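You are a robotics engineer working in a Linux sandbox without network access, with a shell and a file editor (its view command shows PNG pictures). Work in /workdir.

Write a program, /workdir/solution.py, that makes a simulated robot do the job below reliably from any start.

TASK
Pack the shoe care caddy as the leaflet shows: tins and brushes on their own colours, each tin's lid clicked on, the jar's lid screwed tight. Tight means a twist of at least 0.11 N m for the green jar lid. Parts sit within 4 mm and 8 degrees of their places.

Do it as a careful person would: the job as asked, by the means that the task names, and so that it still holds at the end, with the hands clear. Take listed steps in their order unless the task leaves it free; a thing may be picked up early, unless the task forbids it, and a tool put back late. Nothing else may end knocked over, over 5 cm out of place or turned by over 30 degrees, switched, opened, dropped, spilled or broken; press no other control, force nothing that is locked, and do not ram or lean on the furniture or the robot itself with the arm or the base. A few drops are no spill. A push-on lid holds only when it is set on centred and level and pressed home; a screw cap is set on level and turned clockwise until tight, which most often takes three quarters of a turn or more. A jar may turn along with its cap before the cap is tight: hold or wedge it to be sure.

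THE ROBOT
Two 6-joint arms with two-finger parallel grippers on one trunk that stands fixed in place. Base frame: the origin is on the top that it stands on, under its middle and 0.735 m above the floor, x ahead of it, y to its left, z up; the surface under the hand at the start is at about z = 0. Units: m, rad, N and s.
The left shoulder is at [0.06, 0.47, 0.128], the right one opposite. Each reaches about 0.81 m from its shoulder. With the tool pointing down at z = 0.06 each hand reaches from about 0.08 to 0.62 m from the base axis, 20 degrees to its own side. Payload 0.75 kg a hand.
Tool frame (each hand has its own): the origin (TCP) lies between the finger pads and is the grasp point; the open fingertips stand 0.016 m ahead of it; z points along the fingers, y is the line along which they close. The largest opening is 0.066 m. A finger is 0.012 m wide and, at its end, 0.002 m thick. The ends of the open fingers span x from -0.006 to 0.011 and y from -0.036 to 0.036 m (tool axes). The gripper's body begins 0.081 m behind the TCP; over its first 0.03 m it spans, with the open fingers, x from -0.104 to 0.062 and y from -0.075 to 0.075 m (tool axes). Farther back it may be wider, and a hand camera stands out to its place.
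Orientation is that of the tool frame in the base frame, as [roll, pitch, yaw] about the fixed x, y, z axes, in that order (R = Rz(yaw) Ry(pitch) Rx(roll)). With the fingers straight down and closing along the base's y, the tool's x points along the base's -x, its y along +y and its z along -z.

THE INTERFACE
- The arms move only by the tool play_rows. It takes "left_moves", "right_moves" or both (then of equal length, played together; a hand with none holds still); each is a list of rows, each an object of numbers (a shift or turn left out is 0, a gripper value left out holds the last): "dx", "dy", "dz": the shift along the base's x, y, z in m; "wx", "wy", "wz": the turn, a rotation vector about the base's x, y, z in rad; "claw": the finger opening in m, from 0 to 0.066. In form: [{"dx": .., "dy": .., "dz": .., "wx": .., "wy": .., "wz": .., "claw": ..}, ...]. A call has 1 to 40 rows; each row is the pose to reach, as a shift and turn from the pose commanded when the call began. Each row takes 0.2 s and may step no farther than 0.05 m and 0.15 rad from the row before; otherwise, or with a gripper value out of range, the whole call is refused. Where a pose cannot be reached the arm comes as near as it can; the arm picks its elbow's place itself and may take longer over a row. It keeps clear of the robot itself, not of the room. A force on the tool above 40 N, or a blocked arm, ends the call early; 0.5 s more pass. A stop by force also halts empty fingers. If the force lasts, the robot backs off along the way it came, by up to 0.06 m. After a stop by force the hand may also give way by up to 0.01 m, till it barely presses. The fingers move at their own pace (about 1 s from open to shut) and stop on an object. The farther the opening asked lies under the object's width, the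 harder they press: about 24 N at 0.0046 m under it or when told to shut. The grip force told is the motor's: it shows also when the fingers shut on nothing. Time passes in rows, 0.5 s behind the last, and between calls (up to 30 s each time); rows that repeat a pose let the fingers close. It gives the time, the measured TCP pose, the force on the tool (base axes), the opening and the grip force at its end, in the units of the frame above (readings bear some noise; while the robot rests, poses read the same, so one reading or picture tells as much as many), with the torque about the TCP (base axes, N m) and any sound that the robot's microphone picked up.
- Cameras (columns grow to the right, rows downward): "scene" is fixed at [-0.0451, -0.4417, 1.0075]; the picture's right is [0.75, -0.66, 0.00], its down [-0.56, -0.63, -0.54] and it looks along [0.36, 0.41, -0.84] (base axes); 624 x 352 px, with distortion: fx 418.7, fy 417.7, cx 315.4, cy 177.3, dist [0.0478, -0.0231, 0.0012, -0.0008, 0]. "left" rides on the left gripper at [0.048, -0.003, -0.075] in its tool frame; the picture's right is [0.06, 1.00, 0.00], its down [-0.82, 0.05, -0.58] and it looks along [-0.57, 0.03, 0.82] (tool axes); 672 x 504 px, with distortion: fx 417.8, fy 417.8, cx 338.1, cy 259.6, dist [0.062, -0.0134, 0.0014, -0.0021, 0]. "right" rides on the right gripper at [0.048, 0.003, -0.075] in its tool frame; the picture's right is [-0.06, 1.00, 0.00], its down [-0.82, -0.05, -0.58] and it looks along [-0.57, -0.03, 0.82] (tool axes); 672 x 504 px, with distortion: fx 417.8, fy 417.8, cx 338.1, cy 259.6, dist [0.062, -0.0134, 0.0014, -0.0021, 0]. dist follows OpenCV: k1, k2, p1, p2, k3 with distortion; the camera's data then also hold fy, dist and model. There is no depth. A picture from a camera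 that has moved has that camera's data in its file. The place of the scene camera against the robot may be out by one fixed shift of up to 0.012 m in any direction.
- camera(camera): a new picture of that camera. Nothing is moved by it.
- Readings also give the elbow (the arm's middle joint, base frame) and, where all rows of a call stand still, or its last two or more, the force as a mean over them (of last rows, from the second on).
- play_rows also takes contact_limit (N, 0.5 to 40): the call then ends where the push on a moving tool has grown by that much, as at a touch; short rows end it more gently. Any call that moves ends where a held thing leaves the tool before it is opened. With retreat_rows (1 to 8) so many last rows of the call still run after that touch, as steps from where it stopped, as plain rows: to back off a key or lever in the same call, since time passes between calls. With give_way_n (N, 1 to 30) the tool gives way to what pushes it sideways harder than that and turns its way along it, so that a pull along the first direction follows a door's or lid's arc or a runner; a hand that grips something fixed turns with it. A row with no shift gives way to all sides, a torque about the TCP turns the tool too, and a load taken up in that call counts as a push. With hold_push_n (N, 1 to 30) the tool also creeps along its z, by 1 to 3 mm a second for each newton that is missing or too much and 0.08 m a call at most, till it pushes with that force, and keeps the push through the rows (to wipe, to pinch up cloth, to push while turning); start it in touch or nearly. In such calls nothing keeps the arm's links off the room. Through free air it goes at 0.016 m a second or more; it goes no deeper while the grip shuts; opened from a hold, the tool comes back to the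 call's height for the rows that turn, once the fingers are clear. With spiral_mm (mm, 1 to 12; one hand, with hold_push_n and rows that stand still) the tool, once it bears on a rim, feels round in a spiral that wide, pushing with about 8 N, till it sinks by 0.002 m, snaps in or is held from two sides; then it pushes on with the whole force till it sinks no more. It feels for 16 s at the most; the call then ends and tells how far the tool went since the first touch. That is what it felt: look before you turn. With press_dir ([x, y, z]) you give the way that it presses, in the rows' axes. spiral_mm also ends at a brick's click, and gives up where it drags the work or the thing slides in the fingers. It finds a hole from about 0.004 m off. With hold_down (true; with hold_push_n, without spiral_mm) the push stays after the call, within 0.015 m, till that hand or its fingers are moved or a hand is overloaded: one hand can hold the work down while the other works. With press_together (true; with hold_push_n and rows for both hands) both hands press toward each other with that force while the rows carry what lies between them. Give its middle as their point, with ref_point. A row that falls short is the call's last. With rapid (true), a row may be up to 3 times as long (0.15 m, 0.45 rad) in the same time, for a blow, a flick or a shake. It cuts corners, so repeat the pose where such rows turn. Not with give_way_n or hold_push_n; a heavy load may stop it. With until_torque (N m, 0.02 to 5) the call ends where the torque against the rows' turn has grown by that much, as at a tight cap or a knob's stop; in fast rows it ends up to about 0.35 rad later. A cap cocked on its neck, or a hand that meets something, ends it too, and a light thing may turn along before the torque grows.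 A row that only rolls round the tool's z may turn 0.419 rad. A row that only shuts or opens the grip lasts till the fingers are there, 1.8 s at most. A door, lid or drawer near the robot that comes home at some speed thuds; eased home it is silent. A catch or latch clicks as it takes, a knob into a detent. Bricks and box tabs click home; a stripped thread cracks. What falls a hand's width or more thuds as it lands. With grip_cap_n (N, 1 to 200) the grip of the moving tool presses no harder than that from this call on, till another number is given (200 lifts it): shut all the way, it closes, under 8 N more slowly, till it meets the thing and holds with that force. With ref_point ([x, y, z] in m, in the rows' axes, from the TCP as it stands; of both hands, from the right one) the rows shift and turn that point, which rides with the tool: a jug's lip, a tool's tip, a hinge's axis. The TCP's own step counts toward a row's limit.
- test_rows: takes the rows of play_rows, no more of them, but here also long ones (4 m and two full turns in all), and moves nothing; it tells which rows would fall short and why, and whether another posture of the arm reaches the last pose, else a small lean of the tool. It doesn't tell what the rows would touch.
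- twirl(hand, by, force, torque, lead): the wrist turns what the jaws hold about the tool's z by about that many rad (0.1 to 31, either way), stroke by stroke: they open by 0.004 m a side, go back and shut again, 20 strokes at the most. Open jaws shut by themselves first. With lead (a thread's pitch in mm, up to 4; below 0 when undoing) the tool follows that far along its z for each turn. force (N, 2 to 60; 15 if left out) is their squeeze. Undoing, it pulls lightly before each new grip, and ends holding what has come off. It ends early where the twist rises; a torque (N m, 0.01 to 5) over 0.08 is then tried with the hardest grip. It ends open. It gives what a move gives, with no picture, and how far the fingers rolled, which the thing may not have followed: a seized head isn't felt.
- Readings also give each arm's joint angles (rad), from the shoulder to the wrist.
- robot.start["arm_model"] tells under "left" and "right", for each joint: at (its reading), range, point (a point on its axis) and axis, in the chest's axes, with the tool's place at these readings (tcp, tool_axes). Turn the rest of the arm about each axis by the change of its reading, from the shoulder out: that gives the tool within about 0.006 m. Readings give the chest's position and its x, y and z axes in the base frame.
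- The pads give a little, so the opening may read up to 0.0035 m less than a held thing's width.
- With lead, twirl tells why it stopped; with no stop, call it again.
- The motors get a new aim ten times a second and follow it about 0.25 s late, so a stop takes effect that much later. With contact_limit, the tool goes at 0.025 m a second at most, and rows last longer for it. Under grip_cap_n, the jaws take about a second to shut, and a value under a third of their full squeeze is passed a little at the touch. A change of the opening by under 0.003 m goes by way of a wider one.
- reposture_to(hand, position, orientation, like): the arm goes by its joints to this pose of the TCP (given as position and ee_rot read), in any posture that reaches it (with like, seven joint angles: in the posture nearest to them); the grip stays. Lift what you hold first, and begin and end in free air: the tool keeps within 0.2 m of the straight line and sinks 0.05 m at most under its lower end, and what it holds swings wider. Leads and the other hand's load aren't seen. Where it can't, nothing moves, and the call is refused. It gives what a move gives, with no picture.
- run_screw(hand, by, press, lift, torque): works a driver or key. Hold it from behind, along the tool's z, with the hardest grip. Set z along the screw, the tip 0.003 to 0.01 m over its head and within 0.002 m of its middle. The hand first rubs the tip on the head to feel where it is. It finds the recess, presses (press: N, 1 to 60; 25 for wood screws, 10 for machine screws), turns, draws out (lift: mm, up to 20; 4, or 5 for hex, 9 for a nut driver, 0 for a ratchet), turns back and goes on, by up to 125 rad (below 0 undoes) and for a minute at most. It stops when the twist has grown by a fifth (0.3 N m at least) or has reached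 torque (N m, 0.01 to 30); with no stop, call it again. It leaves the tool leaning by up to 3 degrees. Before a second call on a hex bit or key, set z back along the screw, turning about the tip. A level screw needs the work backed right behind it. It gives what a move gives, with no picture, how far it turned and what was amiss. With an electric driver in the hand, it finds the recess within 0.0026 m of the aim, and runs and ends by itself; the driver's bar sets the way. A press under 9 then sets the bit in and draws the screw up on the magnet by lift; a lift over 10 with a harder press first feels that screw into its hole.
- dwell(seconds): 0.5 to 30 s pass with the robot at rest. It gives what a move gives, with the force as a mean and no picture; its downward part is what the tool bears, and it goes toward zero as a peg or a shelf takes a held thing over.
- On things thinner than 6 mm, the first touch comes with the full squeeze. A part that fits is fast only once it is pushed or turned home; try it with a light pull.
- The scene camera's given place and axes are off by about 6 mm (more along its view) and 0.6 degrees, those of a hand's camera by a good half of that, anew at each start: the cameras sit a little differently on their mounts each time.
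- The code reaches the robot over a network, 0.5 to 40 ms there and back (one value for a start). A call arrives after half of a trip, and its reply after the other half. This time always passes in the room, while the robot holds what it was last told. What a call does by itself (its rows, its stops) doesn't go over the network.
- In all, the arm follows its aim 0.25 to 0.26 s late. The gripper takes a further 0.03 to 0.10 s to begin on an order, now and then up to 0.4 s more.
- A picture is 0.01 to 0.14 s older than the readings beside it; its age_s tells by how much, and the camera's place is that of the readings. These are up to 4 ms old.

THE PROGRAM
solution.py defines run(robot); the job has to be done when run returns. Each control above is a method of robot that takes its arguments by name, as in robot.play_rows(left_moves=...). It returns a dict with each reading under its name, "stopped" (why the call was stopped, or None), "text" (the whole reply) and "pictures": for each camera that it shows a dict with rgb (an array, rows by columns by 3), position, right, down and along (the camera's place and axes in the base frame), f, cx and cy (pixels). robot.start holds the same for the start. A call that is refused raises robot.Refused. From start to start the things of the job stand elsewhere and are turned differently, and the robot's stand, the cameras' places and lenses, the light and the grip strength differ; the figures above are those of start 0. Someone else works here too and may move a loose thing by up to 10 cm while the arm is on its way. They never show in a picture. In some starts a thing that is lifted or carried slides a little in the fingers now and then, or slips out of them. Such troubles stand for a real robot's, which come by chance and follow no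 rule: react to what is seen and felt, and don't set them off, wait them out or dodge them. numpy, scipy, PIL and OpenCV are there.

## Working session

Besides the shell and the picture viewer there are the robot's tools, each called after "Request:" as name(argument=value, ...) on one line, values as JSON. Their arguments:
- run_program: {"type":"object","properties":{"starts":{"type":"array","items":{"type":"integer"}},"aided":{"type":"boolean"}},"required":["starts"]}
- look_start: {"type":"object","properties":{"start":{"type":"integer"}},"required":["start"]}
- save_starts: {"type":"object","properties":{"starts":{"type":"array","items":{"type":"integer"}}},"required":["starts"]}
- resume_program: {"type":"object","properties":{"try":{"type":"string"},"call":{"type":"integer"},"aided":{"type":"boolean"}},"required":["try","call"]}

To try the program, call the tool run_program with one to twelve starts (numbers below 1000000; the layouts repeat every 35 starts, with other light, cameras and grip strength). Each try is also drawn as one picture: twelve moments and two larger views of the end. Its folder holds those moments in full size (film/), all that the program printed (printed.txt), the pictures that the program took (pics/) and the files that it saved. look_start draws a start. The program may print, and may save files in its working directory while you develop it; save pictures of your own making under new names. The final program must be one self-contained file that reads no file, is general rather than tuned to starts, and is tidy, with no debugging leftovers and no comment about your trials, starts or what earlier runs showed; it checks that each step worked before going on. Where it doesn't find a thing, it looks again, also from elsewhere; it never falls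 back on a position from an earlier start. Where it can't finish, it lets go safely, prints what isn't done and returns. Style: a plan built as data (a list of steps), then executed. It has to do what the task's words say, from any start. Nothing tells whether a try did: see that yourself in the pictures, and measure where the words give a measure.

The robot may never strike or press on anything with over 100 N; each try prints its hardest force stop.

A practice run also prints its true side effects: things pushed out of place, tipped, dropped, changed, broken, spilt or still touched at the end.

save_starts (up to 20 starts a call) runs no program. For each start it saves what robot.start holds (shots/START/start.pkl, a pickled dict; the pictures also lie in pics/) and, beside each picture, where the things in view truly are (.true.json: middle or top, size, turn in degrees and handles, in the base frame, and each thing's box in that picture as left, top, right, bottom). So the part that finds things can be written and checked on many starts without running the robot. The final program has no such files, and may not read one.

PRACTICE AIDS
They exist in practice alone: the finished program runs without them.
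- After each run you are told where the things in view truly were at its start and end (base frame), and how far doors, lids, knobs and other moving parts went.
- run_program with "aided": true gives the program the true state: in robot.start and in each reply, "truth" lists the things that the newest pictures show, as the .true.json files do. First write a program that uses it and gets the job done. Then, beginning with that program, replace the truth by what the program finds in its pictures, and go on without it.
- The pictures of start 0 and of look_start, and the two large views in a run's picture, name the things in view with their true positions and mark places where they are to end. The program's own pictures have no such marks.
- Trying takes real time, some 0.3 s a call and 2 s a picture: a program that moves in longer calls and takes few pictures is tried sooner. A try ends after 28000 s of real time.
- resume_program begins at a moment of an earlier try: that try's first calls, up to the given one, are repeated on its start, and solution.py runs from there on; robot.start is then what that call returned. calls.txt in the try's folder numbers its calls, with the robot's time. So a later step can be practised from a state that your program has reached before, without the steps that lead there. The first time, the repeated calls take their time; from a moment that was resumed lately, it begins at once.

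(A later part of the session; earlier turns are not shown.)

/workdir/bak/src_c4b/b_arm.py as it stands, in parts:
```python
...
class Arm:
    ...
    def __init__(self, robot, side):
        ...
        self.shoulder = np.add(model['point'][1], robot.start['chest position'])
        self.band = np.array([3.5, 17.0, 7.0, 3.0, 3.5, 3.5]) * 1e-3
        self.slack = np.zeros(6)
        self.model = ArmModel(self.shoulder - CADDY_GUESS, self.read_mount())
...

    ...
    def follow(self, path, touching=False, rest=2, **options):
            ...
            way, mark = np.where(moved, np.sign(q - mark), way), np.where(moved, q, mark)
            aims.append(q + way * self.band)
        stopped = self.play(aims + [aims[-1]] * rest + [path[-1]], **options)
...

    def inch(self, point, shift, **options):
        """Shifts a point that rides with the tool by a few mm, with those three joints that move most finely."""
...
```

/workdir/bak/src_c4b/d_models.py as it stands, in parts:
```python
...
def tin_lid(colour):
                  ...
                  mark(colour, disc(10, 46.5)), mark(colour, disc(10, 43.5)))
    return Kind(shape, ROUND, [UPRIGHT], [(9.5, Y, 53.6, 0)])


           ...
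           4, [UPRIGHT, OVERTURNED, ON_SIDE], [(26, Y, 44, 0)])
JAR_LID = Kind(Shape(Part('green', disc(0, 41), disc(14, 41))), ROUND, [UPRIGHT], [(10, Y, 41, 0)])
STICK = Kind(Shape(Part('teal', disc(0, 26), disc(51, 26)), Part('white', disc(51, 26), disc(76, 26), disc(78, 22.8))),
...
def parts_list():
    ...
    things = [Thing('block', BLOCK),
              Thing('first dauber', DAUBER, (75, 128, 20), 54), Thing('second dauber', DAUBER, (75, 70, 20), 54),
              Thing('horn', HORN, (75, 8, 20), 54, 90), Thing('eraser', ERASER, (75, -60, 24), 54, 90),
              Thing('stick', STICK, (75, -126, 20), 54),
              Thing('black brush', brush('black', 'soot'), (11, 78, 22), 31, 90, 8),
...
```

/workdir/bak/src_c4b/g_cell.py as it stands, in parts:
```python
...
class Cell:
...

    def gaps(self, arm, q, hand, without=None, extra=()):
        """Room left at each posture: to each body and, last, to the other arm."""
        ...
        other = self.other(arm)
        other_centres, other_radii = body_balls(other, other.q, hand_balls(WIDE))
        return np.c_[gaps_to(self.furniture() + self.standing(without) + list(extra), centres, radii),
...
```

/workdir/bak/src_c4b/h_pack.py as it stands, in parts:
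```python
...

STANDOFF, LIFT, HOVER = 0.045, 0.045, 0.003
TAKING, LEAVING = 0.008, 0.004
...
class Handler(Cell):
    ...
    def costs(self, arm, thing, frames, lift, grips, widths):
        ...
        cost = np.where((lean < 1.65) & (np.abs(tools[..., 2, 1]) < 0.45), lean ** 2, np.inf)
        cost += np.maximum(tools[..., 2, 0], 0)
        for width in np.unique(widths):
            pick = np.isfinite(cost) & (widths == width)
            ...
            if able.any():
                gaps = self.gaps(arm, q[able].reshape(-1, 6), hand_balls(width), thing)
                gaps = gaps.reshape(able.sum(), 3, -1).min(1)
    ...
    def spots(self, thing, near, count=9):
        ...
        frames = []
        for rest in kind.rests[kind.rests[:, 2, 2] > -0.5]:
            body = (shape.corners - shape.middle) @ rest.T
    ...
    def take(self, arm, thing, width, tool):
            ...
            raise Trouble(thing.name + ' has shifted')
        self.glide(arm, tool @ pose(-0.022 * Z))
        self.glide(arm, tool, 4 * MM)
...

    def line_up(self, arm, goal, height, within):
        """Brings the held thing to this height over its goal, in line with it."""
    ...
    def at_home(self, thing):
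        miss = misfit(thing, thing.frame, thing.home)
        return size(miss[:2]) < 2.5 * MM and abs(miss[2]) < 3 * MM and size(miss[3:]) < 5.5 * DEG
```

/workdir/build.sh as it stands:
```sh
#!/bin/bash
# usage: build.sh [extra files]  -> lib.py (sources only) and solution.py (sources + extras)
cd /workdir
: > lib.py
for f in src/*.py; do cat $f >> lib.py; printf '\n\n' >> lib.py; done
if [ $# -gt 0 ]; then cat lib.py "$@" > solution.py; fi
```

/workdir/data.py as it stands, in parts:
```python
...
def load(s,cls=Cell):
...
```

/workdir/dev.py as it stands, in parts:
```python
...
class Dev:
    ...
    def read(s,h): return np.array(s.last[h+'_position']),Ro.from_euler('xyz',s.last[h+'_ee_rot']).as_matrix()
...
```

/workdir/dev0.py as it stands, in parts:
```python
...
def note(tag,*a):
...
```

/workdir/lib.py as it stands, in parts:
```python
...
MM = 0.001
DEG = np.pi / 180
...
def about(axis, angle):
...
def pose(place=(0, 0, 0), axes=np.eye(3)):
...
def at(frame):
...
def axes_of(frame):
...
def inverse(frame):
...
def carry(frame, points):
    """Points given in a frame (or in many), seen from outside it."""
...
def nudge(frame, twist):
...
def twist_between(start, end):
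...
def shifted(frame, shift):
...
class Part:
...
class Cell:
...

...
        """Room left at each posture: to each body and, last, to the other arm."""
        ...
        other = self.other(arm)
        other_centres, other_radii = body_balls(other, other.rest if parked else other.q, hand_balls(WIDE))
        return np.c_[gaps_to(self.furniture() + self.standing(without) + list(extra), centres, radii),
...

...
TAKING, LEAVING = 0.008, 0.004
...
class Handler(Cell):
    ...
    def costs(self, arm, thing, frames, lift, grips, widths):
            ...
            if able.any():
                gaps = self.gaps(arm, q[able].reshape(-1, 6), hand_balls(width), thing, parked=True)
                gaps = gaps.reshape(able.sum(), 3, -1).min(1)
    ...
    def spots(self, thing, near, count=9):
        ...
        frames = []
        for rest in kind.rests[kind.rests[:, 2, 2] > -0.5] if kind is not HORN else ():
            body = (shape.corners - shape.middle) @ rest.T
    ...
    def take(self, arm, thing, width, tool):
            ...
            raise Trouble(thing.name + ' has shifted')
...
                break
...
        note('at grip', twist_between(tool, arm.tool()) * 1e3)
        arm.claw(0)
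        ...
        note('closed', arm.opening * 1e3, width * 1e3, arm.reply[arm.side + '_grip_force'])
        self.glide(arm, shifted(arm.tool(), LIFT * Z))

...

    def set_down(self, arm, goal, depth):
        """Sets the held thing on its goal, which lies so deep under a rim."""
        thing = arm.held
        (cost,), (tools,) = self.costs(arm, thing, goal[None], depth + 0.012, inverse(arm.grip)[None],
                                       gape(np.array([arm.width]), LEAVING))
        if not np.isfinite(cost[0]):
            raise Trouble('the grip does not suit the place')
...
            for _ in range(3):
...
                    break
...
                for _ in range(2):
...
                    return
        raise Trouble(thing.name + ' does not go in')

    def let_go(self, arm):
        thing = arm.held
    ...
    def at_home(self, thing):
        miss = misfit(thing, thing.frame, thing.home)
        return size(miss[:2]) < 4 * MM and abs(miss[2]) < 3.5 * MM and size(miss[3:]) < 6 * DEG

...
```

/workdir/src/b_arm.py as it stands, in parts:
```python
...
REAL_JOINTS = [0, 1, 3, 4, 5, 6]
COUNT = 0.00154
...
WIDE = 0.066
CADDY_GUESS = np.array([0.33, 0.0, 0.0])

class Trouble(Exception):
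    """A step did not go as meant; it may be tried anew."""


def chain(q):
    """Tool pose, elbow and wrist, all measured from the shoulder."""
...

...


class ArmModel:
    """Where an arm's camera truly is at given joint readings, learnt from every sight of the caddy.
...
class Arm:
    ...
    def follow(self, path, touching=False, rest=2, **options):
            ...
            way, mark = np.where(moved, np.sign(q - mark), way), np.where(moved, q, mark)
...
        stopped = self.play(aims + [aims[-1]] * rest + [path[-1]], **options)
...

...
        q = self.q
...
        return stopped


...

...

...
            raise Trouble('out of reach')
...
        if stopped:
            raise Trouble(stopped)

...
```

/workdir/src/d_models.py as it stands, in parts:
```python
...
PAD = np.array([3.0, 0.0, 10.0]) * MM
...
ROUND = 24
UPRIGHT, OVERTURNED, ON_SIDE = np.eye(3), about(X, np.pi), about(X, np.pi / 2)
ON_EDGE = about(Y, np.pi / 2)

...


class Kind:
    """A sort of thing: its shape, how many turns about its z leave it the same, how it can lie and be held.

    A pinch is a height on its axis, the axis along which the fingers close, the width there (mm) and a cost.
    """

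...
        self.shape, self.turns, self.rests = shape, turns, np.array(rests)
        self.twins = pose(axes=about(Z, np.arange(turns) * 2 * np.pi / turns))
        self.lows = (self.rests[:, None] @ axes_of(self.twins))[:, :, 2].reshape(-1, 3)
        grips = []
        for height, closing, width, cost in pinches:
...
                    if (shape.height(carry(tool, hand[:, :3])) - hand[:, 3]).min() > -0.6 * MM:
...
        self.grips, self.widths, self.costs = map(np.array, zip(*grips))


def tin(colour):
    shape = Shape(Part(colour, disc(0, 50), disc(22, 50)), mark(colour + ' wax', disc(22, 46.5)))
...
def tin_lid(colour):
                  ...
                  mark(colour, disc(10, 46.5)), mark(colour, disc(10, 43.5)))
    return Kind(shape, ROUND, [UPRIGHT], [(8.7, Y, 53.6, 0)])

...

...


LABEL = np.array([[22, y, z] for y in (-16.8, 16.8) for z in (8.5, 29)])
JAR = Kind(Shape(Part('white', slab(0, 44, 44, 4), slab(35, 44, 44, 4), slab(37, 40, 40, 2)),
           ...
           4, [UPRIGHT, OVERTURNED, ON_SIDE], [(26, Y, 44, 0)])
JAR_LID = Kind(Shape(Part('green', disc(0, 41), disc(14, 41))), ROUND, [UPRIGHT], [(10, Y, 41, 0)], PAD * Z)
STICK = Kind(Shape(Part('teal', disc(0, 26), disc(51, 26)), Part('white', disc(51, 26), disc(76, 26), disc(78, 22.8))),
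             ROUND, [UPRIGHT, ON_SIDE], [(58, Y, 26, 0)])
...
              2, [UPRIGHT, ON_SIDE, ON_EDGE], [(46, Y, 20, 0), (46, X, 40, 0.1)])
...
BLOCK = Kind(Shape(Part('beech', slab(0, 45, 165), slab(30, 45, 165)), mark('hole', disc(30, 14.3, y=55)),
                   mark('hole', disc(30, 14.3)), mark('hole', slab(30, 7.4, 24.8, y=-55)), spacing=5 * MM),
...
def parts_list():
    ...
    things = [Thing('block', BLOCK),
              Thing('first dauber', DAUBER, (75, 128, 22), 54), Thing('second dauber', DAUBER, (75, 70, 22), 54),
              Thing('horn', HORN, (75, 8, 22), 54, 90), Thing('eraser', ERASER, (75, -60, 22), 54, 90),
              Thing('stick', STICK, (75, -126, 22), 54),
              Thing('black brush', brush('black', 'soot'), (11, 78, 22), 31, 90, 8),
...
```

```bash
cd /workdir; cut -c11- runs/015_start8/notes.txt | head -10; tail -6 runs/015_start8/notes.txt
```

```text
 same slow sd [ 1.5  2.8  3.1  1.7  2.4  2.8] mean [-4.4 -15.5 -10.1 -3.0  3.4  0.4]
 slow sd [ 1.9  2.5  4.2  2.2  2.0  3.5] mean [-1.9 -18.9 -6.3 -5.1  0.4  1.8]
 fast sd [ 1.7  3.7  6.8  1.2  4.2  2.8] mean [-5.3 -16.1 -9.3 -1.9  3.1 -1.8]
 very slow sd [ 1.2  2.0  2.6  1.3  3.1  2.8] mean [-2.0 -19.3 -4.6 -1.9 -0.7  0.5]
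 slow+back sd [ 0.8  3.2  4.7  2.2  3.3  2.2] mean [-2.0 -17.3 -8.3 -4.5  2.2  2.7]
 slow+3back sd [ 1.0  2.6  3.9  1.3  2.7  2.4] mean [-1.0 -18.5 -3.9 -1.7  0.1  3.2]
 slow+tiny sd [ 1.6  3.0  4.4  2.0  3.0  3.5] mean [-1.7 -16.4 -4.0 -4.1 -0.9  2.5]
 slow+j6 sd [ 1.2  1.7  3.5  0.8  2.8  2.2] mean [-2.0 -15.7 -5.4 -0.9  0.8 -0.9]
 slow+wait sd [ 1.2  4.0  4.7  1.4  3.6  3.0] mean [-1.6 -16.0 -6.6 -4.5  2.4  1.5]
 tiny
 123   373 [[0 0 0 0 0 0 0 0 0 0 0 0 0 0 0 0]
 [0 0 0 0 0 2 2 2 2 2 2 2 2 2 2 2]
 [0 2 2 2 2 2 3 3 3 3 3 3 3 3 3 5]
 [0 0 0 0 0 0 0 0 2 2 2 2 2 2 2 2]
 [0 0 0 -1 -1 -1 -1 -1 -1 -1 -1 -1 -1 -1 -1 -1]
 [0 0 0 0 0 0 0 0 0 0 0 0 0 0 0 0]]
```

```bash
cd /workdir && cp -r src bak/src_c4b && python3 - <<'E'
p='src/b_arm.py'; s=open(p).read()
s=s.replace("        self.band = np.array([3.5, 17.0, 7.0, 3.0, 3.5, 3.5]) * 1e-3\n","")
s=s.replace("COUNT = 0.00154\n","COUNT = 0.00154\nSTIFFNESS = np.array([90.0, 300.0, 250.0, 80.0, 45.0, 12.0])\nRUN_UP = np.array([8, 14, 12, 8, 8, 8]) * 1e-3\n")
s=s.replace('''class ArmModel:''','''def dead_band(q):
    """How far each motor's aim must lead before its joint slides; the shoulder's grows with its load."""
    return np.array([3.0, 3.0 + 40 * size(chain(q)[2][:2]), 6.0, 2.5, 3.0, 3.0]) * 1e-3


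class ArmModel:''')
s=s.replace("aims.append(q + way * self.band)","aims.append(q + way * dead_band(q))")
i=s.index("    def inch(")
s=s[:i]+'''    def press(self, force):
        """Bears straight down with this force (N) by the spring of the joints, then eases off; returns why it stopped."""
        q = self.q
        levers = (at(self.tool(q + 1e-4 * np.eye(6))) - at(self.tool()))[:, 2] / 1e-4
        lead = -levers * force / STIFFNESS - np.sign(levers) * (np.abs(levers) > 0.1) * dead_band(q)
        stopped = self.play(q + np.outer([0.3, 0.5, 0.65, 0.8, 0.9, 1, 1, 1, 1, 0.6, 0.2, 0], lead))
        self.slack = np.zeros(6) if stopped else q - self.q
        return stopped


class Landing:
    """Approaches of one place, each with all joints sliding the same way. The arm's misses there are averaged out."""

    def __init__(self, arm, back):
        self.arm, self.back, self.way, self.aim, self.tries = arm, back, None, None, []

    def go(self, tool):
        arm = self.arm
        goal, top = arm.solve(np.array([tool, shifted(tool, self.back)]))
        if not np.isfinite(goal + top).all():
            raise Trouble('out of reach')
        if self.way is None:
            self.way = np.where(goal - top > -0.002, 1, -1)
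        misses = [aim - arm.solve(reached) for aim, reached in self.tries[-4:]]
        self.aim = goal + sum(misses) / max(len(misses), 1)
        run_up = self.way * np.maximum(np.abs(goal - top), RUN_UP)
        stopped = arm.follow(self.aim - np.outer([1, 1, 0.8, 0.6, 0.48, 0.38, 0.3, 0.22, 0.15, 0.1, 0.05, 0], run_up), True)
        if stopped:
            raise Trouble(stopped)

    def ended_at(self, tool):
        self.tries.append((self.aim, tool))
'''
s=s.replace('''def chain(q):''','''class Trouble(Exception):
    """A step did not go as meant; it may be tried anew."""


def chain(q):''')
open(p,'w').write(s)

p='src/g_cell.py'; s=open(p).read()
s=s.replace('''class Trouble(Exception):
    """A step did not go as meant; it may be tried anew."""


''','')
s=s.replace('''    def gaps(self, arm, q, hand, without=None, extra=()):''','''    def gaps(self, arm, q, hand, without=None, extra=(), parked=False):''')
s=s.replace("body_balls(other, other.q, hand_balls(WIDE))","body_balls(other, other.rest if parked else other.q, hand_balls(WIDE))")
open(p,'w').write(s)

p='src/d_models.py'; s=open(p).read()
a=s.index("class Kind:"); b=s.index("def tin(colour)")
s=s[:a]+'''def foot_in_view(shape, tool):
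    """The share of a held thing's lowest edge that the hand camera sees."""
    foot = shape.edges[shape.edges[:, 2] < 1.6 * MM, :3]
    rays = carry(inverse(tool), foot) - LENS
    shown = np.abs(np.arctan2(-rays[:, 0], rays[:, 2]) - 34 * DEG) < 27 * DEG
    return (shown & ~shape.hides(foot, carry(tool, LENS[None])[0])).mean()


class Kind:
    """A sort of thing: its shape, how many turns about its z leave it the same, how it can lie and be held.

    A pinch is a height on its axis, the axis along which the fingers close, the width there (mm) and a cost.
    """

    def __init__(self, shape, turns, rests, pinches, pad=PAD):
        self.shape, self.turns, self.rests = shape, turns, np.array(rests)
        self.twins = pose(axes=about(Z, np.arange(turns) * 2 * np.pi / turns))
        self.lows = (self.rests[:, None] @ axes_of(self.twins))[:, :, 2].reshape(-1, 3)
        grips = []
        for height, closing, width, cost in pinches:
            for side in (closing, -closing)[:1 + turns % 2]:
                for pitch in np.arange(-90, 91, 15) * DEG:
                    axes = about(side, pitch) @ np.stack([np.cross(side, -Z), side, -Z], 1)
                    tool = pose(height * MM * Z - axes @ pad, axes)
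                    hand = hand_balls(width * MM + 2 * MM)
                    if (shape.height(carry(tool, hand[:, :3])) - hand[:, 3]).min() > -0.6 * MM:
                        grips.append((tool, width * MM, cost + (foot_in_view(shape, tool) < 0.1) * (height / 50) ** 2))
        self.grips, self.widths, self.costs = map(np.array, zip(*grips))


'''+s[b:]
s=s.replace("ROUND = 24\n","LENS = np.array([48.0, 0.0, -75.0]) * MM\nROUND = 24\n")
s=s.replace("[(10, Y, 41, 0)])","[(10, Y, 41, 0)], PAD * Z)")
s=s.replace("[(9.5, Y, 53.6, 0)]","[(8.7, Y, 53.6, 0)]")
a=s.index("ERASER = Kind"); b=s.index("BLOCK = Kind")
s=s[:a]+'''ERASER = Kind(Shape(Part('grey', *(slab(z, 40 - 2 * inset, 20 - 2 * inset, 2 - inset)
                                   for z, inset in ((0, 1.4), (0.6, 0.4), (2, 0), (56, 0), (57.4, 0.4), (58, 1.4)))),
                    Part('purple', slab(16, 40.4, 20.4, 1.5), slab(52, 40.4, 20.4, 1.5))),
              2, [UPRIGHT, ON_SIDE, ON_EDGE], [(46, Y, 20, 0), (46, X, 40, 0.1)])
DAUBER = Kind(Shape(Part('beech', disc(0, 12), disc(0.6, 13), disc(71, 13)),
                    Part('beech', disc(70.2, 12.7), disc(78, 23), disc(85, 23)),
                    Part('bristle', disc(85, 20.2), disc(102.2, 26), disc(104, 8))),
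              ROUND, [UPRIGHT, about(X, 86.4 * DEG)], [(52, Y, 13, 0), (97, Y, 25, 0.1)])
HORN = Kind(Shape(Part('orange', trough(0, 10.7), trough(54.7, 12.2)),
                  Part('orange', trough(46.7, 11.8, 0.15), *(trough(z, half) for z, half in
                       ((72.5, 16.6), (88.9, 19.4), (107.4, 18.1), (116.9, 13.1), (120, 5.4))))),
            1, [UPRIGHT, about(X, 89 * DEG), about(X, -92 * DEG)], [(100, Y, 7, 0), (70, Y, 6, 0.1), (92, X, 39, 0.3)])
'''+s[b:]
s=s.replace('''LABEL = np''','''def trough(z, half, inset=0.0):
    """A cross-section of the shoe horn, whose edges curl toward its y."""
    x = np.linspace(-half, half, 7)
    return np.c_[x, 0.0181 * x ** 2 + 1.55 * (z / 120) ** 2 - 2.8 + inset, np.full(7, z)]


LABEL = np''')
s=s.replace("(75, 128, 20)","(75, 128, 22)").replace("(75, 70, 20)","(75, 70, 22)").replace("(75, 8, 20)","(75, 8, 22)").replace("(75, -60, 24)","(75, -60, 22)").replace("(75, -126, 20)","(75, -126, 22)")
open(p,'w').write(s)

p='src/h_pack.py'; s=open(p).read()
s=s.replace("        cost += np.maximum(tools[..., 2, 0], 0)\n","")
s=s.replace("hand_balls(width), thing)","hand_balls(width), thing, parked=True)")
s=s.replace("STANDOFF, LIFT, HOVER = 0.045, 0.045, 0.003","STANDOFF, LIFT, HOVER, ENTRY = 0.045, 0.045, 0.006, 0.005")
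s=s.replace("kind.rests[kind.rests[:, 2, 2] > -0.5]:","kind.rests[kind.rests[:, 2, 2] > -0.5] if kind is not HORN else ():")
a=s.index("        self.glide(arm, tool @ pose(-0.022 * Z))"); b=s.index("        note('at grip'")
s=s[:a]+'''        self.glide(arm, tool @ pose(-0.016 * Z))
        landing = Landing(arm, -0.016 * tool[:3, 2])
        for _ in range(4):
            landing.go(tool)
            if size(at(tool) - at(arm.tool())) < 2 * MM:
                break
            landing.ended_at(arm.tool())
'''+s[b:]
s=s.replace('''        self.glide(arm, shifted(arm.tool(), LIFT * Z))
        self.refit_held(arm)
''','''        self.glide(arm, shifted(arm.tool(), LIFT * Z))
''')
a=s.index("    def line_up("); b=s.index("    def let_go(")
s=s[:a]+'''    def lower(self, arm, landing, goal, height):
        """Brings the held thing down to this height over its goal; returns what is then seen to be amiss."""
        frame = arm.tool() @ arm.grip
        tool = nudge(frame, misfit(arm.held, frame, shifted(goal, height * Z))) @ inverse(arm.grip)
        landing.go(tool)
        miss = misfit(arm.held, self.refit_held(arm), goal)
        note('  lower', height * 1e3, 'miss', miss * 1e3, 'tool', twist_between(arm.tool(), tool)[:3] * 1e3)
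        return miss, tool

    def set_down(self, arm, goal, depth):
        """Sets the held thing on its goal, which lies so deep under a rim."""
        thing = arm.held
        (cost,), (tools,) = self.costs(arm, thing, goal[None], depth + 0.012, inverse(arm.grip)[None],
                                       gape(np.array([arm.width]), LEAVING))
        if not np.isfinite(cost[0]):
            raise Trouble('the grip does not suit the place')
        self.travel(arm, arm.solve(shifted(tools[0], (depth + 0.025) * Z)))
        landing, miss = Landing(arm, 0.016 * Z), np.ones(6)
        for _ in range(12):
            for _ in range(3):
                if size(miss[:2]) < 2.5 * MM and size(miss[3:]) < 0.05:
                    break
                miss, tool = self.lower(arm, landing, goal, depth + HOVER)
                landing.ended_at(arm.tool())
            miss, tool = self.lower(arm, landing, goal, max(depth - ENTRY, -1.5 * MM))
            landing.ended_at(shifted(arm.tool(), (tool[2, 3] - arm.tool()[2, 3]) * Z))
            if -miss[2] < depth - 1.5 * MM or not depth:
                for _ in range(2):
                    if -miss[2] > 1.2 * MM:
                        self.glide(arm, shifted(arm.tool(), (miss[2] - 2 * MM) * Z), 3 * MM, touching=True)
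                        miss = misfit(thing, self.refit_held(arm), goal)
                        note('  down', miss * 1e3)
                if -miss[2] < max(3 * MM, depth - 0.012):
                    return
        raise Trouble(thing.name + ' does not go in')

'''+s[b:]
s=s.replace("size(miss[:2]) < 2.5 * MM and abs(miss[2]) < 3 * MM and size(miss[3:]) < 5.5 * DEG","size(miss[:2]) < 4 * MM and abs(miss[2]) < 3.5 * MM and size(miss[3:]) < 6 * DEG")
open(p,'w').write(s)
E
./build.sh; cat > k1.py <<'E'
from lib import *
for t in parts_list():
    k=t.kind; print(t.name,' '.join('%.0f/%.0f:%.1f'%(w*1e3,np.arcsin(g[2,0])/DEG,c) for g,w,c in zip(k.grips,k.widths,k.costs)))
E
python3 k1.py | grep -v -E "second|beige|blue|yellow|block"
```

```text
first dauber 13/-90:1.1 13/-75:1.1 13/-60:1.1 13/-45:1.1 13/30:1.1 13/45:0.0 13/60:0.0 13/75:0.0 13/90:0.0 25/-90:3.9 25/-75:3.9 25/-60:3.9 25/-45:3.9 25/-30:3.9 25/-15:3.9 25/0:0.1 25/15:3.9 25/30:3.9 25/45:0.1 25/60:0.1 25/75:0.1 25/90:0.1
horn 7/-90:4.0 7/-75:4.0 7/-60:4.0 7/-45:4.0 7/-30:4.0 7/-15:4.0 7/0:0.0 7/15:0.0 7/30:4.0 7/45:0.0 7/60:0.0 7/75:0.0 7/90:0.0 7/-90:4.0 7/-75:4.0 7/-60:4.0 7/-45:4.0 7/-30:4.0 7/-15:4.0 7/0:0.0 7/15:0.0 7/30:4.0 7/45:0.0 7/60:0.0 7/75:0.0 7/90:0.0 6/-75:2.1 6/-60:2.1 6/-45:2.1 6/-30:2.1 6/-15:0.1 6/0:0.1 6/15:0.1 6/30:2.1 6/45:0.1 6/60:0.1 6/75:0.1 6/-75:2.1 6/-60:2.1 6/-45:2.1 6/-30:2.1 6/-15:0.1 6/0:0.1 6/15:0.1 6/30:2.1 6/45:0.1 6/60:0.1 6/75:0.1 39/-90:3.7 39/-75:3.7 39/15:0.3 39/30:0.3 39/45:0.3 39/60:0.3 39/75:0.3 39/90:0.3 39/-90:3.7 39/-75:3.7 39/-60:3.7 39/-45:3.7 39/-30:3.7 39/0:0.3 39/45:0.3 39/60:0.3 39/75:0.3 39/90:0.3
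eraser 20/-90:0.8 20/-75:0.8 20/-60:0.8 20/-45:0.8 20/-30:0.8 20/-15:0.8 20/0:0.8 20/15:0.8 20/30:0.8 20/45:0.8 20/60:0.0 20/75:0.0 20/90:0.0 40/-90:0.9 40/-75:0.9 40/-60:0.9 40/-45:0.9 40/-30:0.9 40/-15:0.1 40/0:0.1 40/15:0.9 40/30:0.9 40/45:0.9 40/60:0.1 40/75:0.1 40/90:0.1
stick 26/-90:1.3 26/-75:1.3 26/-60:1.3 26/-45:1.3 26/-30:1.3 26/-15:0.0 26/0:0.0 26/15:0.0 26/30:1.3 26/45:0.0 26/60:0.0 26/75:0.0 26/90:0.0
black brush 40/-90:0.0 40/-75:0.3 40/-60:0.3 40/-45:0.3 40/-30:0.3 40/-15:0.3 40/0:0.3 40/15:0.3 40/30:0.3 40/45:0.3 40/60:0.3 40/75:0.3 40/90:0.3
jar 44/-90:0.0 44/-75:0.0 44/-60:0.0 44/-45:0.0 44/-30:0.0 44/-15:0.0 44/0:0.0 44/15:0.3 44/30:0.3 44/45:0.0 44/60:0.0 44/75:0.0 44/90:0.0
jar lid 41/-90:0.0 41/-75:0.0 41/-60:0.0 41/-45:0.0 41/-30:0.0 41/-15:0.0 41/0:0.0 41/15:0.0 41/30:0.0 41/45:0.0 41/60:0.0 41/75:0.0 41/90:0.0
red tin 50/-90:0.0 50/-75:0.0 50/-60:0.0 50/-45:0.0 50/-30:0.0 50/-15:0.0 50/0:0.0 50/15:0.1 50/30:0.1 50/45:0.0 50/60:0.0 50/75:0.0 50/90:0.0
red lid 54/-90:0.0 54/-75:0.0 54/-60:0.0 54/-45:0.0 54/-30:0.0 54/-15:0.0 54/0:0.0 54/15:0.0 54/30:0.0 54/45:0.0 54/60:0.0 54/75:0.0 54/90:0.0
```

```bash
cd /workdir && ls && wc -l src/*.py dev0.py exp5.py && cat build.sh par.sh && cat src/a_math.py src/b_arm.py
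```

```text
__pycache__
an1.py
bak
build.sh
bundle.py
cal1.txt
cal2.pkl
cal3.pkl
cam.py
camerr.py
crops.py
data.py
dev.py
dev0.py
devlog.py
devx.py
dump.py
edges.py
errm.py
errm2.py
errm3.py
exp1.py
exp2.py
exp3.py
exp4.py
exp5.py
exp6.py
exp7.py
f1.py
f10.py
f2.py
f3.py
f4.py
f5.py
f6.py
f7.py
f8.py
f9.py
fake.py
fitcal.py
fric.py
fric2.py
g1.py
g2.py
g3.py
g4.py
j1.py
j2.py
j3.py
k1.py
kin.py
lay.py
lib.py
p1.py
p2.py
paintpix.pkl
paintpix2.pkl
par.sh
pics
pix.npy
poses.pkl
runs
sh.py
shots
solution.py
src
start0
t1.py
t2.py
t3.py
t_daub.py
t_horn.py
tn.py
tools.py
truth_all.json
tune.py
v
views.pkl
vw.py
   85 src/a_math.py
  213 src/b_arm.py
   31 src/c00_paints.py
  100 src/c0_shapes.py
   90 src/c1_room.py
  149 src/d_models.py
  230 src/e_vision.py
  153 src/f_find.py
  233 src/g_cell.py
  213 src/h_pack.py
   42 src/i_job.py
   37 dev0.py
   21 exp5.py
 1597 total
#!/bin/bash
# usage: build.sh [extra files]  -> lib.py (sources only) and solution.py (sources + extras)
cd /workdir
: > lib.py
for f in src/*.py; do cat $f >> lib.py; printf '\n\n' >> lib.py; done
if [ $# -gt 0 ]; then cat lib.py "$@" > solution.py; fi
#!/bin/bash
export OMP_NUM_THREADS=1 OPENBLAS_NUM_THREADS=1
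python3 $1 0 1 2 3 5 6 > /tmp/a.txt 2>&1 & python3 $1 8 9 12 21 27 29 >/tmp/b.txt 2>&1; wait; cat /tmp/a.txt /tmp/b.txt
import cv2
import numpy as np
from scipy.ndimage import gaussian_filter
from scipy.spatial import ConvexHull
from scipy.spatial.distance import cdist
from scipy.spatial.transform import Rotation

MM = 0.001
DEG = np.pi / 180
X, Y, Z = np.eye(3)


# ---------------------------------------------------------------- poses

def spin(vector):
    """Rotation matrices of rotation vectors."""
    vector = np.asarray(vector, float)
    return Rotation.from_rotvec(vector.reshape(-1, 3)).as_matrix().reshape(vector.shape + (3,))


def unspin(matrix):
    """Rotation vectors of rotation matrices."""
    return Rotation.from_matrix(matrix.reshape(-1, 3, 3)).as_rotvec().reshape(matrix.shape[:-1])


def about(axis, angle):
    return spin(np.multiply.outer(angle, axis))


def pose(place=(0, 0, 0), axes=np.eye(3)):
    place, axes = np.asarray(place, float), np.asarray(axes)
    frame = np.zeros(np.broadcast_shapes(place.shape[:-1], axes.shape[:-2]) + (4, 4))
    frame[..., :3, :3], frame[..., :3, 3], frame[..., 3, 3] = axes, place, 1
    return frame


def at(frame):
    return frame[..., :3, 3]


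def axes_of(frame):
    return frame[..., :3, :3]


def inverse(frame):
    back = np.swapaxes(axes_of(frame), -1, -2)
    return pose(-np.einsum('...ij,...j->...i', back, at(frame)), back)


def carry(frame, points):
    """Points given in a frame (or in many), seen from outside it."""
    return points @ np.swapaxes(axes_of(frame), -1, -2) + at(frame)[..., None, :]


def nudge(frame, twist):
    """The frame shifted by twist[:3] and turned about its own origin by twist[3:]."""
    twist = np.asarray(twist, float)
    return pose(at(frame) + twist[..., :3], spin(twist[..., 3:]) @ axes_of(frame))


def twist_between(start, end):
    turn = axes_of(end) @ np.swapaxes(axes_of(start), -1, -2)
    return np.concatenate([at(end) - at(start), unspin(turn)], -1)


def shifted(frame, shift):
    return pose(at(frame) + shift, axes_of(frame))


def size(vector):
    return np.linalg.norm(vector, axis=-1)


def unit(vector):
    vector = np.asarray(vector, float)
    return vector / (size(vector)[..., None] + 1e-12)


def tool_axes(yaw=0.0, pitch=0.0, roll=0.0):
    """Fingers down, leaning by pitch toward the heading yaw, where the hand camera also looks."""
    return about(Z, yaw) @ about(-Y, pitch) @ about(X, roll) @ np.diag([-1.0, 1.0, -1.0])


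def wrap(angle):
    return (angle + np.pi) % (2 * np.pi) - np.pi
# ---------------------------------------------------------------- arms

UPPER_ARM = np.array([0.06, 0.0, 0.3])
FOREARM, HAND = 0.3, 0.2
FLANGE = np.array([[0.0, 0.0, 1.0], [0.0, 1.0, 0.0], [-1.0, 0.0, 0.0]])
REAL_JOINTS = [0, 1, 3, 4, 5, 6]
COUNT = 0.00154
STIFFNESS = np.array([90.0, 300.0, 250.0, 80.0, 45.0, 12.0])
RUN_UP = np.array([8, 14, 12, 8, 8, 8]) * 1e-3
WIDE = 0.066
CADDY_GUESS = np.array([0.33, 0.0, 0.0])


class Trouble(Exception):
    """A step did not go as meant; it may be tried anew."""


def chain(q):
    """Tool pose, elbow and wrist, all measured from the shoulder."""
    q = np.asarray(q)
    upper = about(Z, q[..., 0]) @ about(Y, q[..., 1])
    fore = upper @ about(Y, q[..., 2] - np.pi / 2)
    hand = fore @ about(X, q[..., 3]) @ about(Y, q[..., 4]) @ about(X, q[..., 5])
    elbow = upper @ UPPER_ARM
    wrist = elbow + FOREARM * fore[..., 0]
    return pose(wrist + HAND * hand[..., 0], hand @ FLANGE), elbow, wrist


def unchain(tool):
    """Elbow-up joint angles for tool poses measured from the shoulder; nan where out of reach."""
    wrist = at(tool) - HAND * tool[..., :3, 2]
    out, far, upper = np.hypot(wrist[..., 0], wrist[..., 1]), size(wrist), size(UPPER_ARM)
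    kink = np.arctan2(UPPER_ARM[0], UPPER_ARM[2])
    cosine = (far ** 2 - upper ** 2 - FOREARM ** 2) / (2 * upper * FOREARM)
    bend = np.arccos(np.clip(cosine, -1, 1))
    waist = np.arctan2(wrist[..., 1], wrist[..., 0])
    lean = np.arctan2(out, wrist[..., 2]) - np.arctan2(FOREARM * np.sin(bend), upper + FOREARM * np.cos(bend))
    fore = about(Z, waist) @ about(Y, lean + bend - np.pi / 2)
    m = np.swapaxes(fore, -1, -2) @ axes_of(tool) @ FLANGE.T
    q = np.stack([waist, lean - kink, bend + kink, np.arctan2(m[..., 1, 0], -m[..., 2, 0]),
                  np.arccos(np.clip(m[..., 0, 0], -1, 1)), np.arctan2(m[..., 0, 1], m[..., 0, 2])], -1)
    return np.where((np.abs(cosine) < 1)[..., None], q, np.nan)


def dead_band(q):
    """How far each motor's aim must lead before its joint slides; the shoulder's grows with its load."""
    return np.array([3.0, 3.0 + 40 * size(chain(q)[2][:2]), 6.0, 2.5, 3.0, 3.0]) * 1e-3


class ArmModel:
    """Where an arm's camera truly is at given joint readings, learnt from every sight of the caddy.

    Unknown are the six joints' zeros, the shoulder's place and the camera's seat on the hand.
    """

    def __init__(self, base, mount):
        self.first_base, self.first_mount, self.sights = base, mount, []
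        self.prior = np.diag(np.r_[0.05, 0.03, 0.03, 0.06, 0.05, 0.06, 0.04, 0.04, 0.008,
                                   [0.004] * 3, [0.006] * 3] ** -2.0)
        self.errors, self.doubt = np.zeros(15), np.linalg.inv(self.prior)

    @property
    def offsets(self):
        return self.errors[:6]

    @property
    def base(self):
        return self.first_base + self.errors[6:9]

    @property
    def mount(self):
        return nudge(self.first_mount, self.errors[9:])

    def eyes(self, q):
        """For rows of readings: the camera's poses, their slopes by the unknowns, and their scatter."""
        errors = self.errors + np.vstack([np.zeros(15), 1e-5 * np.eye(15)])[:, None]
        eyes = shifted(chain(q + errors[..., :6])[0], self.first_base + errors[..., 6:9]) \
            @ nudge(self.first_mount, errors[..., 9:])
        slopes = np.moveaxis(twist_between(eyes[0], eyes[1:]), 0, -1) / 1e-5
        scatter = slopes[..., :6] @ np.swapaxes(slopes[..., :6], 1, 2) * (0.6 * COUNT) ** 2
        return eyes[0], slopes, scatter + spread(0.2 * MM, 5e-4)

    def expect(self, q):
        """The camera's pose at these readings, and the doubt about it."""
        (eye,), (slopes,), (scatter,) = self.eyes(q[None])
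        return eye, slopes @ self.doubt @ slopes.T + scatter

    def learn(self, q, eye, known):
        self.sights.append((q, eye, known))
        q, seen, known = map(np.array, zip(*self.sights))
        for attempt in range(3):
            eyes, slopes, scatter = self.eyes(q)
            misses = twist_between(eyes, seen)
            weights = np.linalg.solve(np.eye(6) + known @ scatter, known)
            if attempt:
                weights /= 1 + np.einsum('ni,nij,nj->n', misses, weights, misses)[:, None, None] / 20
            self.doubt = np.linalg.inv(self.prior + (np.swapaxes(slopes, 1, 2) @ weights @ slopes).sum(0))
            pull = np.einsum('nia,nij,nj->a', slopes, weights, misses)
            self.errors = self.errors + self.doubt @ (pull - self.prior @ self.errors)


class Arm:
    """One arm. Angles are the read ones, mirrored for the left arm; poses are true ones, in the caddy's frame.

    The motors' friction gives each joint a dead band. Moves lead the aim by that band and
    then take it back, so that the joint lands on its mark and does not creep afterwards.
    """

    def __init__(self, robot, side):
        model = robot.start['arm_model'][side]
        self.robot, self.side, self.reply = robot, side, robot.start
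        self.mirror = np.array([-1, 1, 1, -1, 1, -1]) if side == 'left' else np.ones(6)
        self.limits = np.sort(np.array(model['range'])[REAL_JOINTS] * self.mirror[:, None], 1)
        self.shoulder = np.add(model['point'][1], robot.start['chest position'])
        self.slack = np.zeros(6)
        self.model = ArmModel(self.shoulder - CADDY_GUESS, self.read_mount())
        self.drift, self.gain = np.eye(4), None
        self.held, self.grip, self.width = None, np.eye(4), 0.0
        self.rest = np.array([0.3, -0.15, 1.45, 0.0, 1.75, 0.0]) * [self.mirror[0], 1, 1, 1, 1, 1]

    def read_mount(self):
        read = pose(self.reply[self.side + '_position'],
                    Rotation.from_euler('xyz', self.reply[self.side + '_ee_rot']).as_matrix())
        return inverse(read) @ picture_pose(self.reply['pictures'][self.side])

    @property
    def q(self):
        return np.array(self.reply[self.side + '_joint angles'])[REAL_JOINTS] * self.mirror

    @property
    def opening(self):
        return self.reply[self.side + '_opening']

    def tool(self, q=None):
        q = self.q if q is None else q
        return self.drift @ shifted(chain(q + self.model.offsets)[0], self.model.base)

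    def solve(self, tool):
        return unchain(shifted(inverse(self.drift) @ tool, -self.model.base)) - self.model.offsets

    def line(self, start, end, step):
        """Joint angles along the straight way between two tool poses."""
        twist = twist_between(start, end)
        count = int(max(size(twist[:3]), 0.15 * size(twist[3:])) / step) + 3
        return self.solve(nudge(start, np.outer(np.arange(1, count + 1) / count, twist)))

    def play(self, aims, claw=None, **options):
        """Sends joint aims as rows, in as many calls as it takes; returns why it stopped, if it did."""
        frames = chain(np.vstack([self.q + self.slack, aims]))[0]
        rows = [frames[0]]
        for end in frames[1:]:
            start, twist = rows[-1], twist_between(rows[-1], end)
            count = int(max(size(twist[:3]) / 0.045, size(twist[3:]) / 0.14)) + 1
            rows += [nudge(start, twist * (i + 1) / count) for i in range(count)]
        for first in range(1, len(rows), 40):
            twists = twist_between(rows[first - 1], np.array(rows[first:first + 40]))
            moves = [dict(zip(('dx', 'dy', 'dz', 'wx', 'wy', 'wz'), map(float, twist))) for twist in twists]
            if claw is not None:
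                moves = [dict(move, claw=float(claw)) for move in moves]
            self.reply = self.robot.play_rows(**{self.side + '_moves': moves}, **options)
            if self.reply['stopped']:
                return self.reply['stopped']
        return None

    def claw(self, opening, **options):
        self.reply = self.robot.play_rows(**{self.side + '_moves': [{'claw': float(opening)}] * 2}, **options)

    def follow(self, path, touching=False, rest=2, **options):
        """Runs along joint angles. When touching, what is left short stays on the books as a push."""
        start, path = self.q, np.atleast_2d(path)
        mark, way, aims = start.copy(), np.zeros(6), []
        for q in path:
            moved = np.abs(q - mark) > 0.6 * COUNT
            way, mark = np.where(moved, np.sign(q - mark), way), np.where(moved, q, mark)
            aims.append(q + way * dead_band(q))
        stopped = self.play(aims + [aims[-1]] * rest + [path[-1]], **options)
        left = path[-1] - self.q
        slid = (way != 0) & (np.abs(self.q - start) > COUNT)
        self.slack = np.zeros(6) if stopped else left if touching else np.where(slid, 0, left - way * np.abs(left))
        return stopped

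    def press(self, force):
        """Bears straight down with this force (N) by the spring of the joints, then eases off; returns why it stopped."""
        q = self.q
        levers = (at(self.tool(q + 1e-4 * np.eye(6))) - at(self.tool()))[:, 2] / 1e-4
        lead = -levers * force / STIFFNESS - np.sign(levers) * (np.abs(levers) > 0.1) * dead_band(q)
        stopped = self.play(q + np.outer([0.3, 0.5, 0.65, 0.8, 0.9, 1, 1, 1, 1, 0.6, 0.2, 0], lead))
        self.slack = np.zeros(6) if stopped else q - self.q
        return stopped


class Landing:
    """Approaches of one place, each with all joints sliding the same way. The arm's misses there are averaged out."""

    def __init__(self, arm, back):
        self.arm, self.back, self.way, self.aim, self.tries = arm, back, None, None, []

    def go(self, tool):
        arm = self.arm
        goal, top = arm.solve(np.array([tool, shifted(tool, self.back)]))
        if not np.isfinite(goal + top).all():
            raise Trouble('out of reach')
        if self.way is None:
            self.way = np.where(goal - top > -0.002, 1, -1)
        misses = [aim - arm.solve(reached) for aim, reached in self.tries[-4:]]
        self.aim = goal + sum(misses) / max(len(misses), 1)
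        run_up = self.way * np.maximum(np.abs(goal - top), RUN_UP)
        stopped = arm.follow(self.aim - np.outer([1, 1, 0.8, 0.6, 0.48, 0.38, 0.3, 0.22, 0.15, 0.1, 0.05, 0], run_up), True)
        if stopped:
            raise Trouble(stopped)

    def ended_at(self, tool):
        self.tries.append((self.aim, tool))
```

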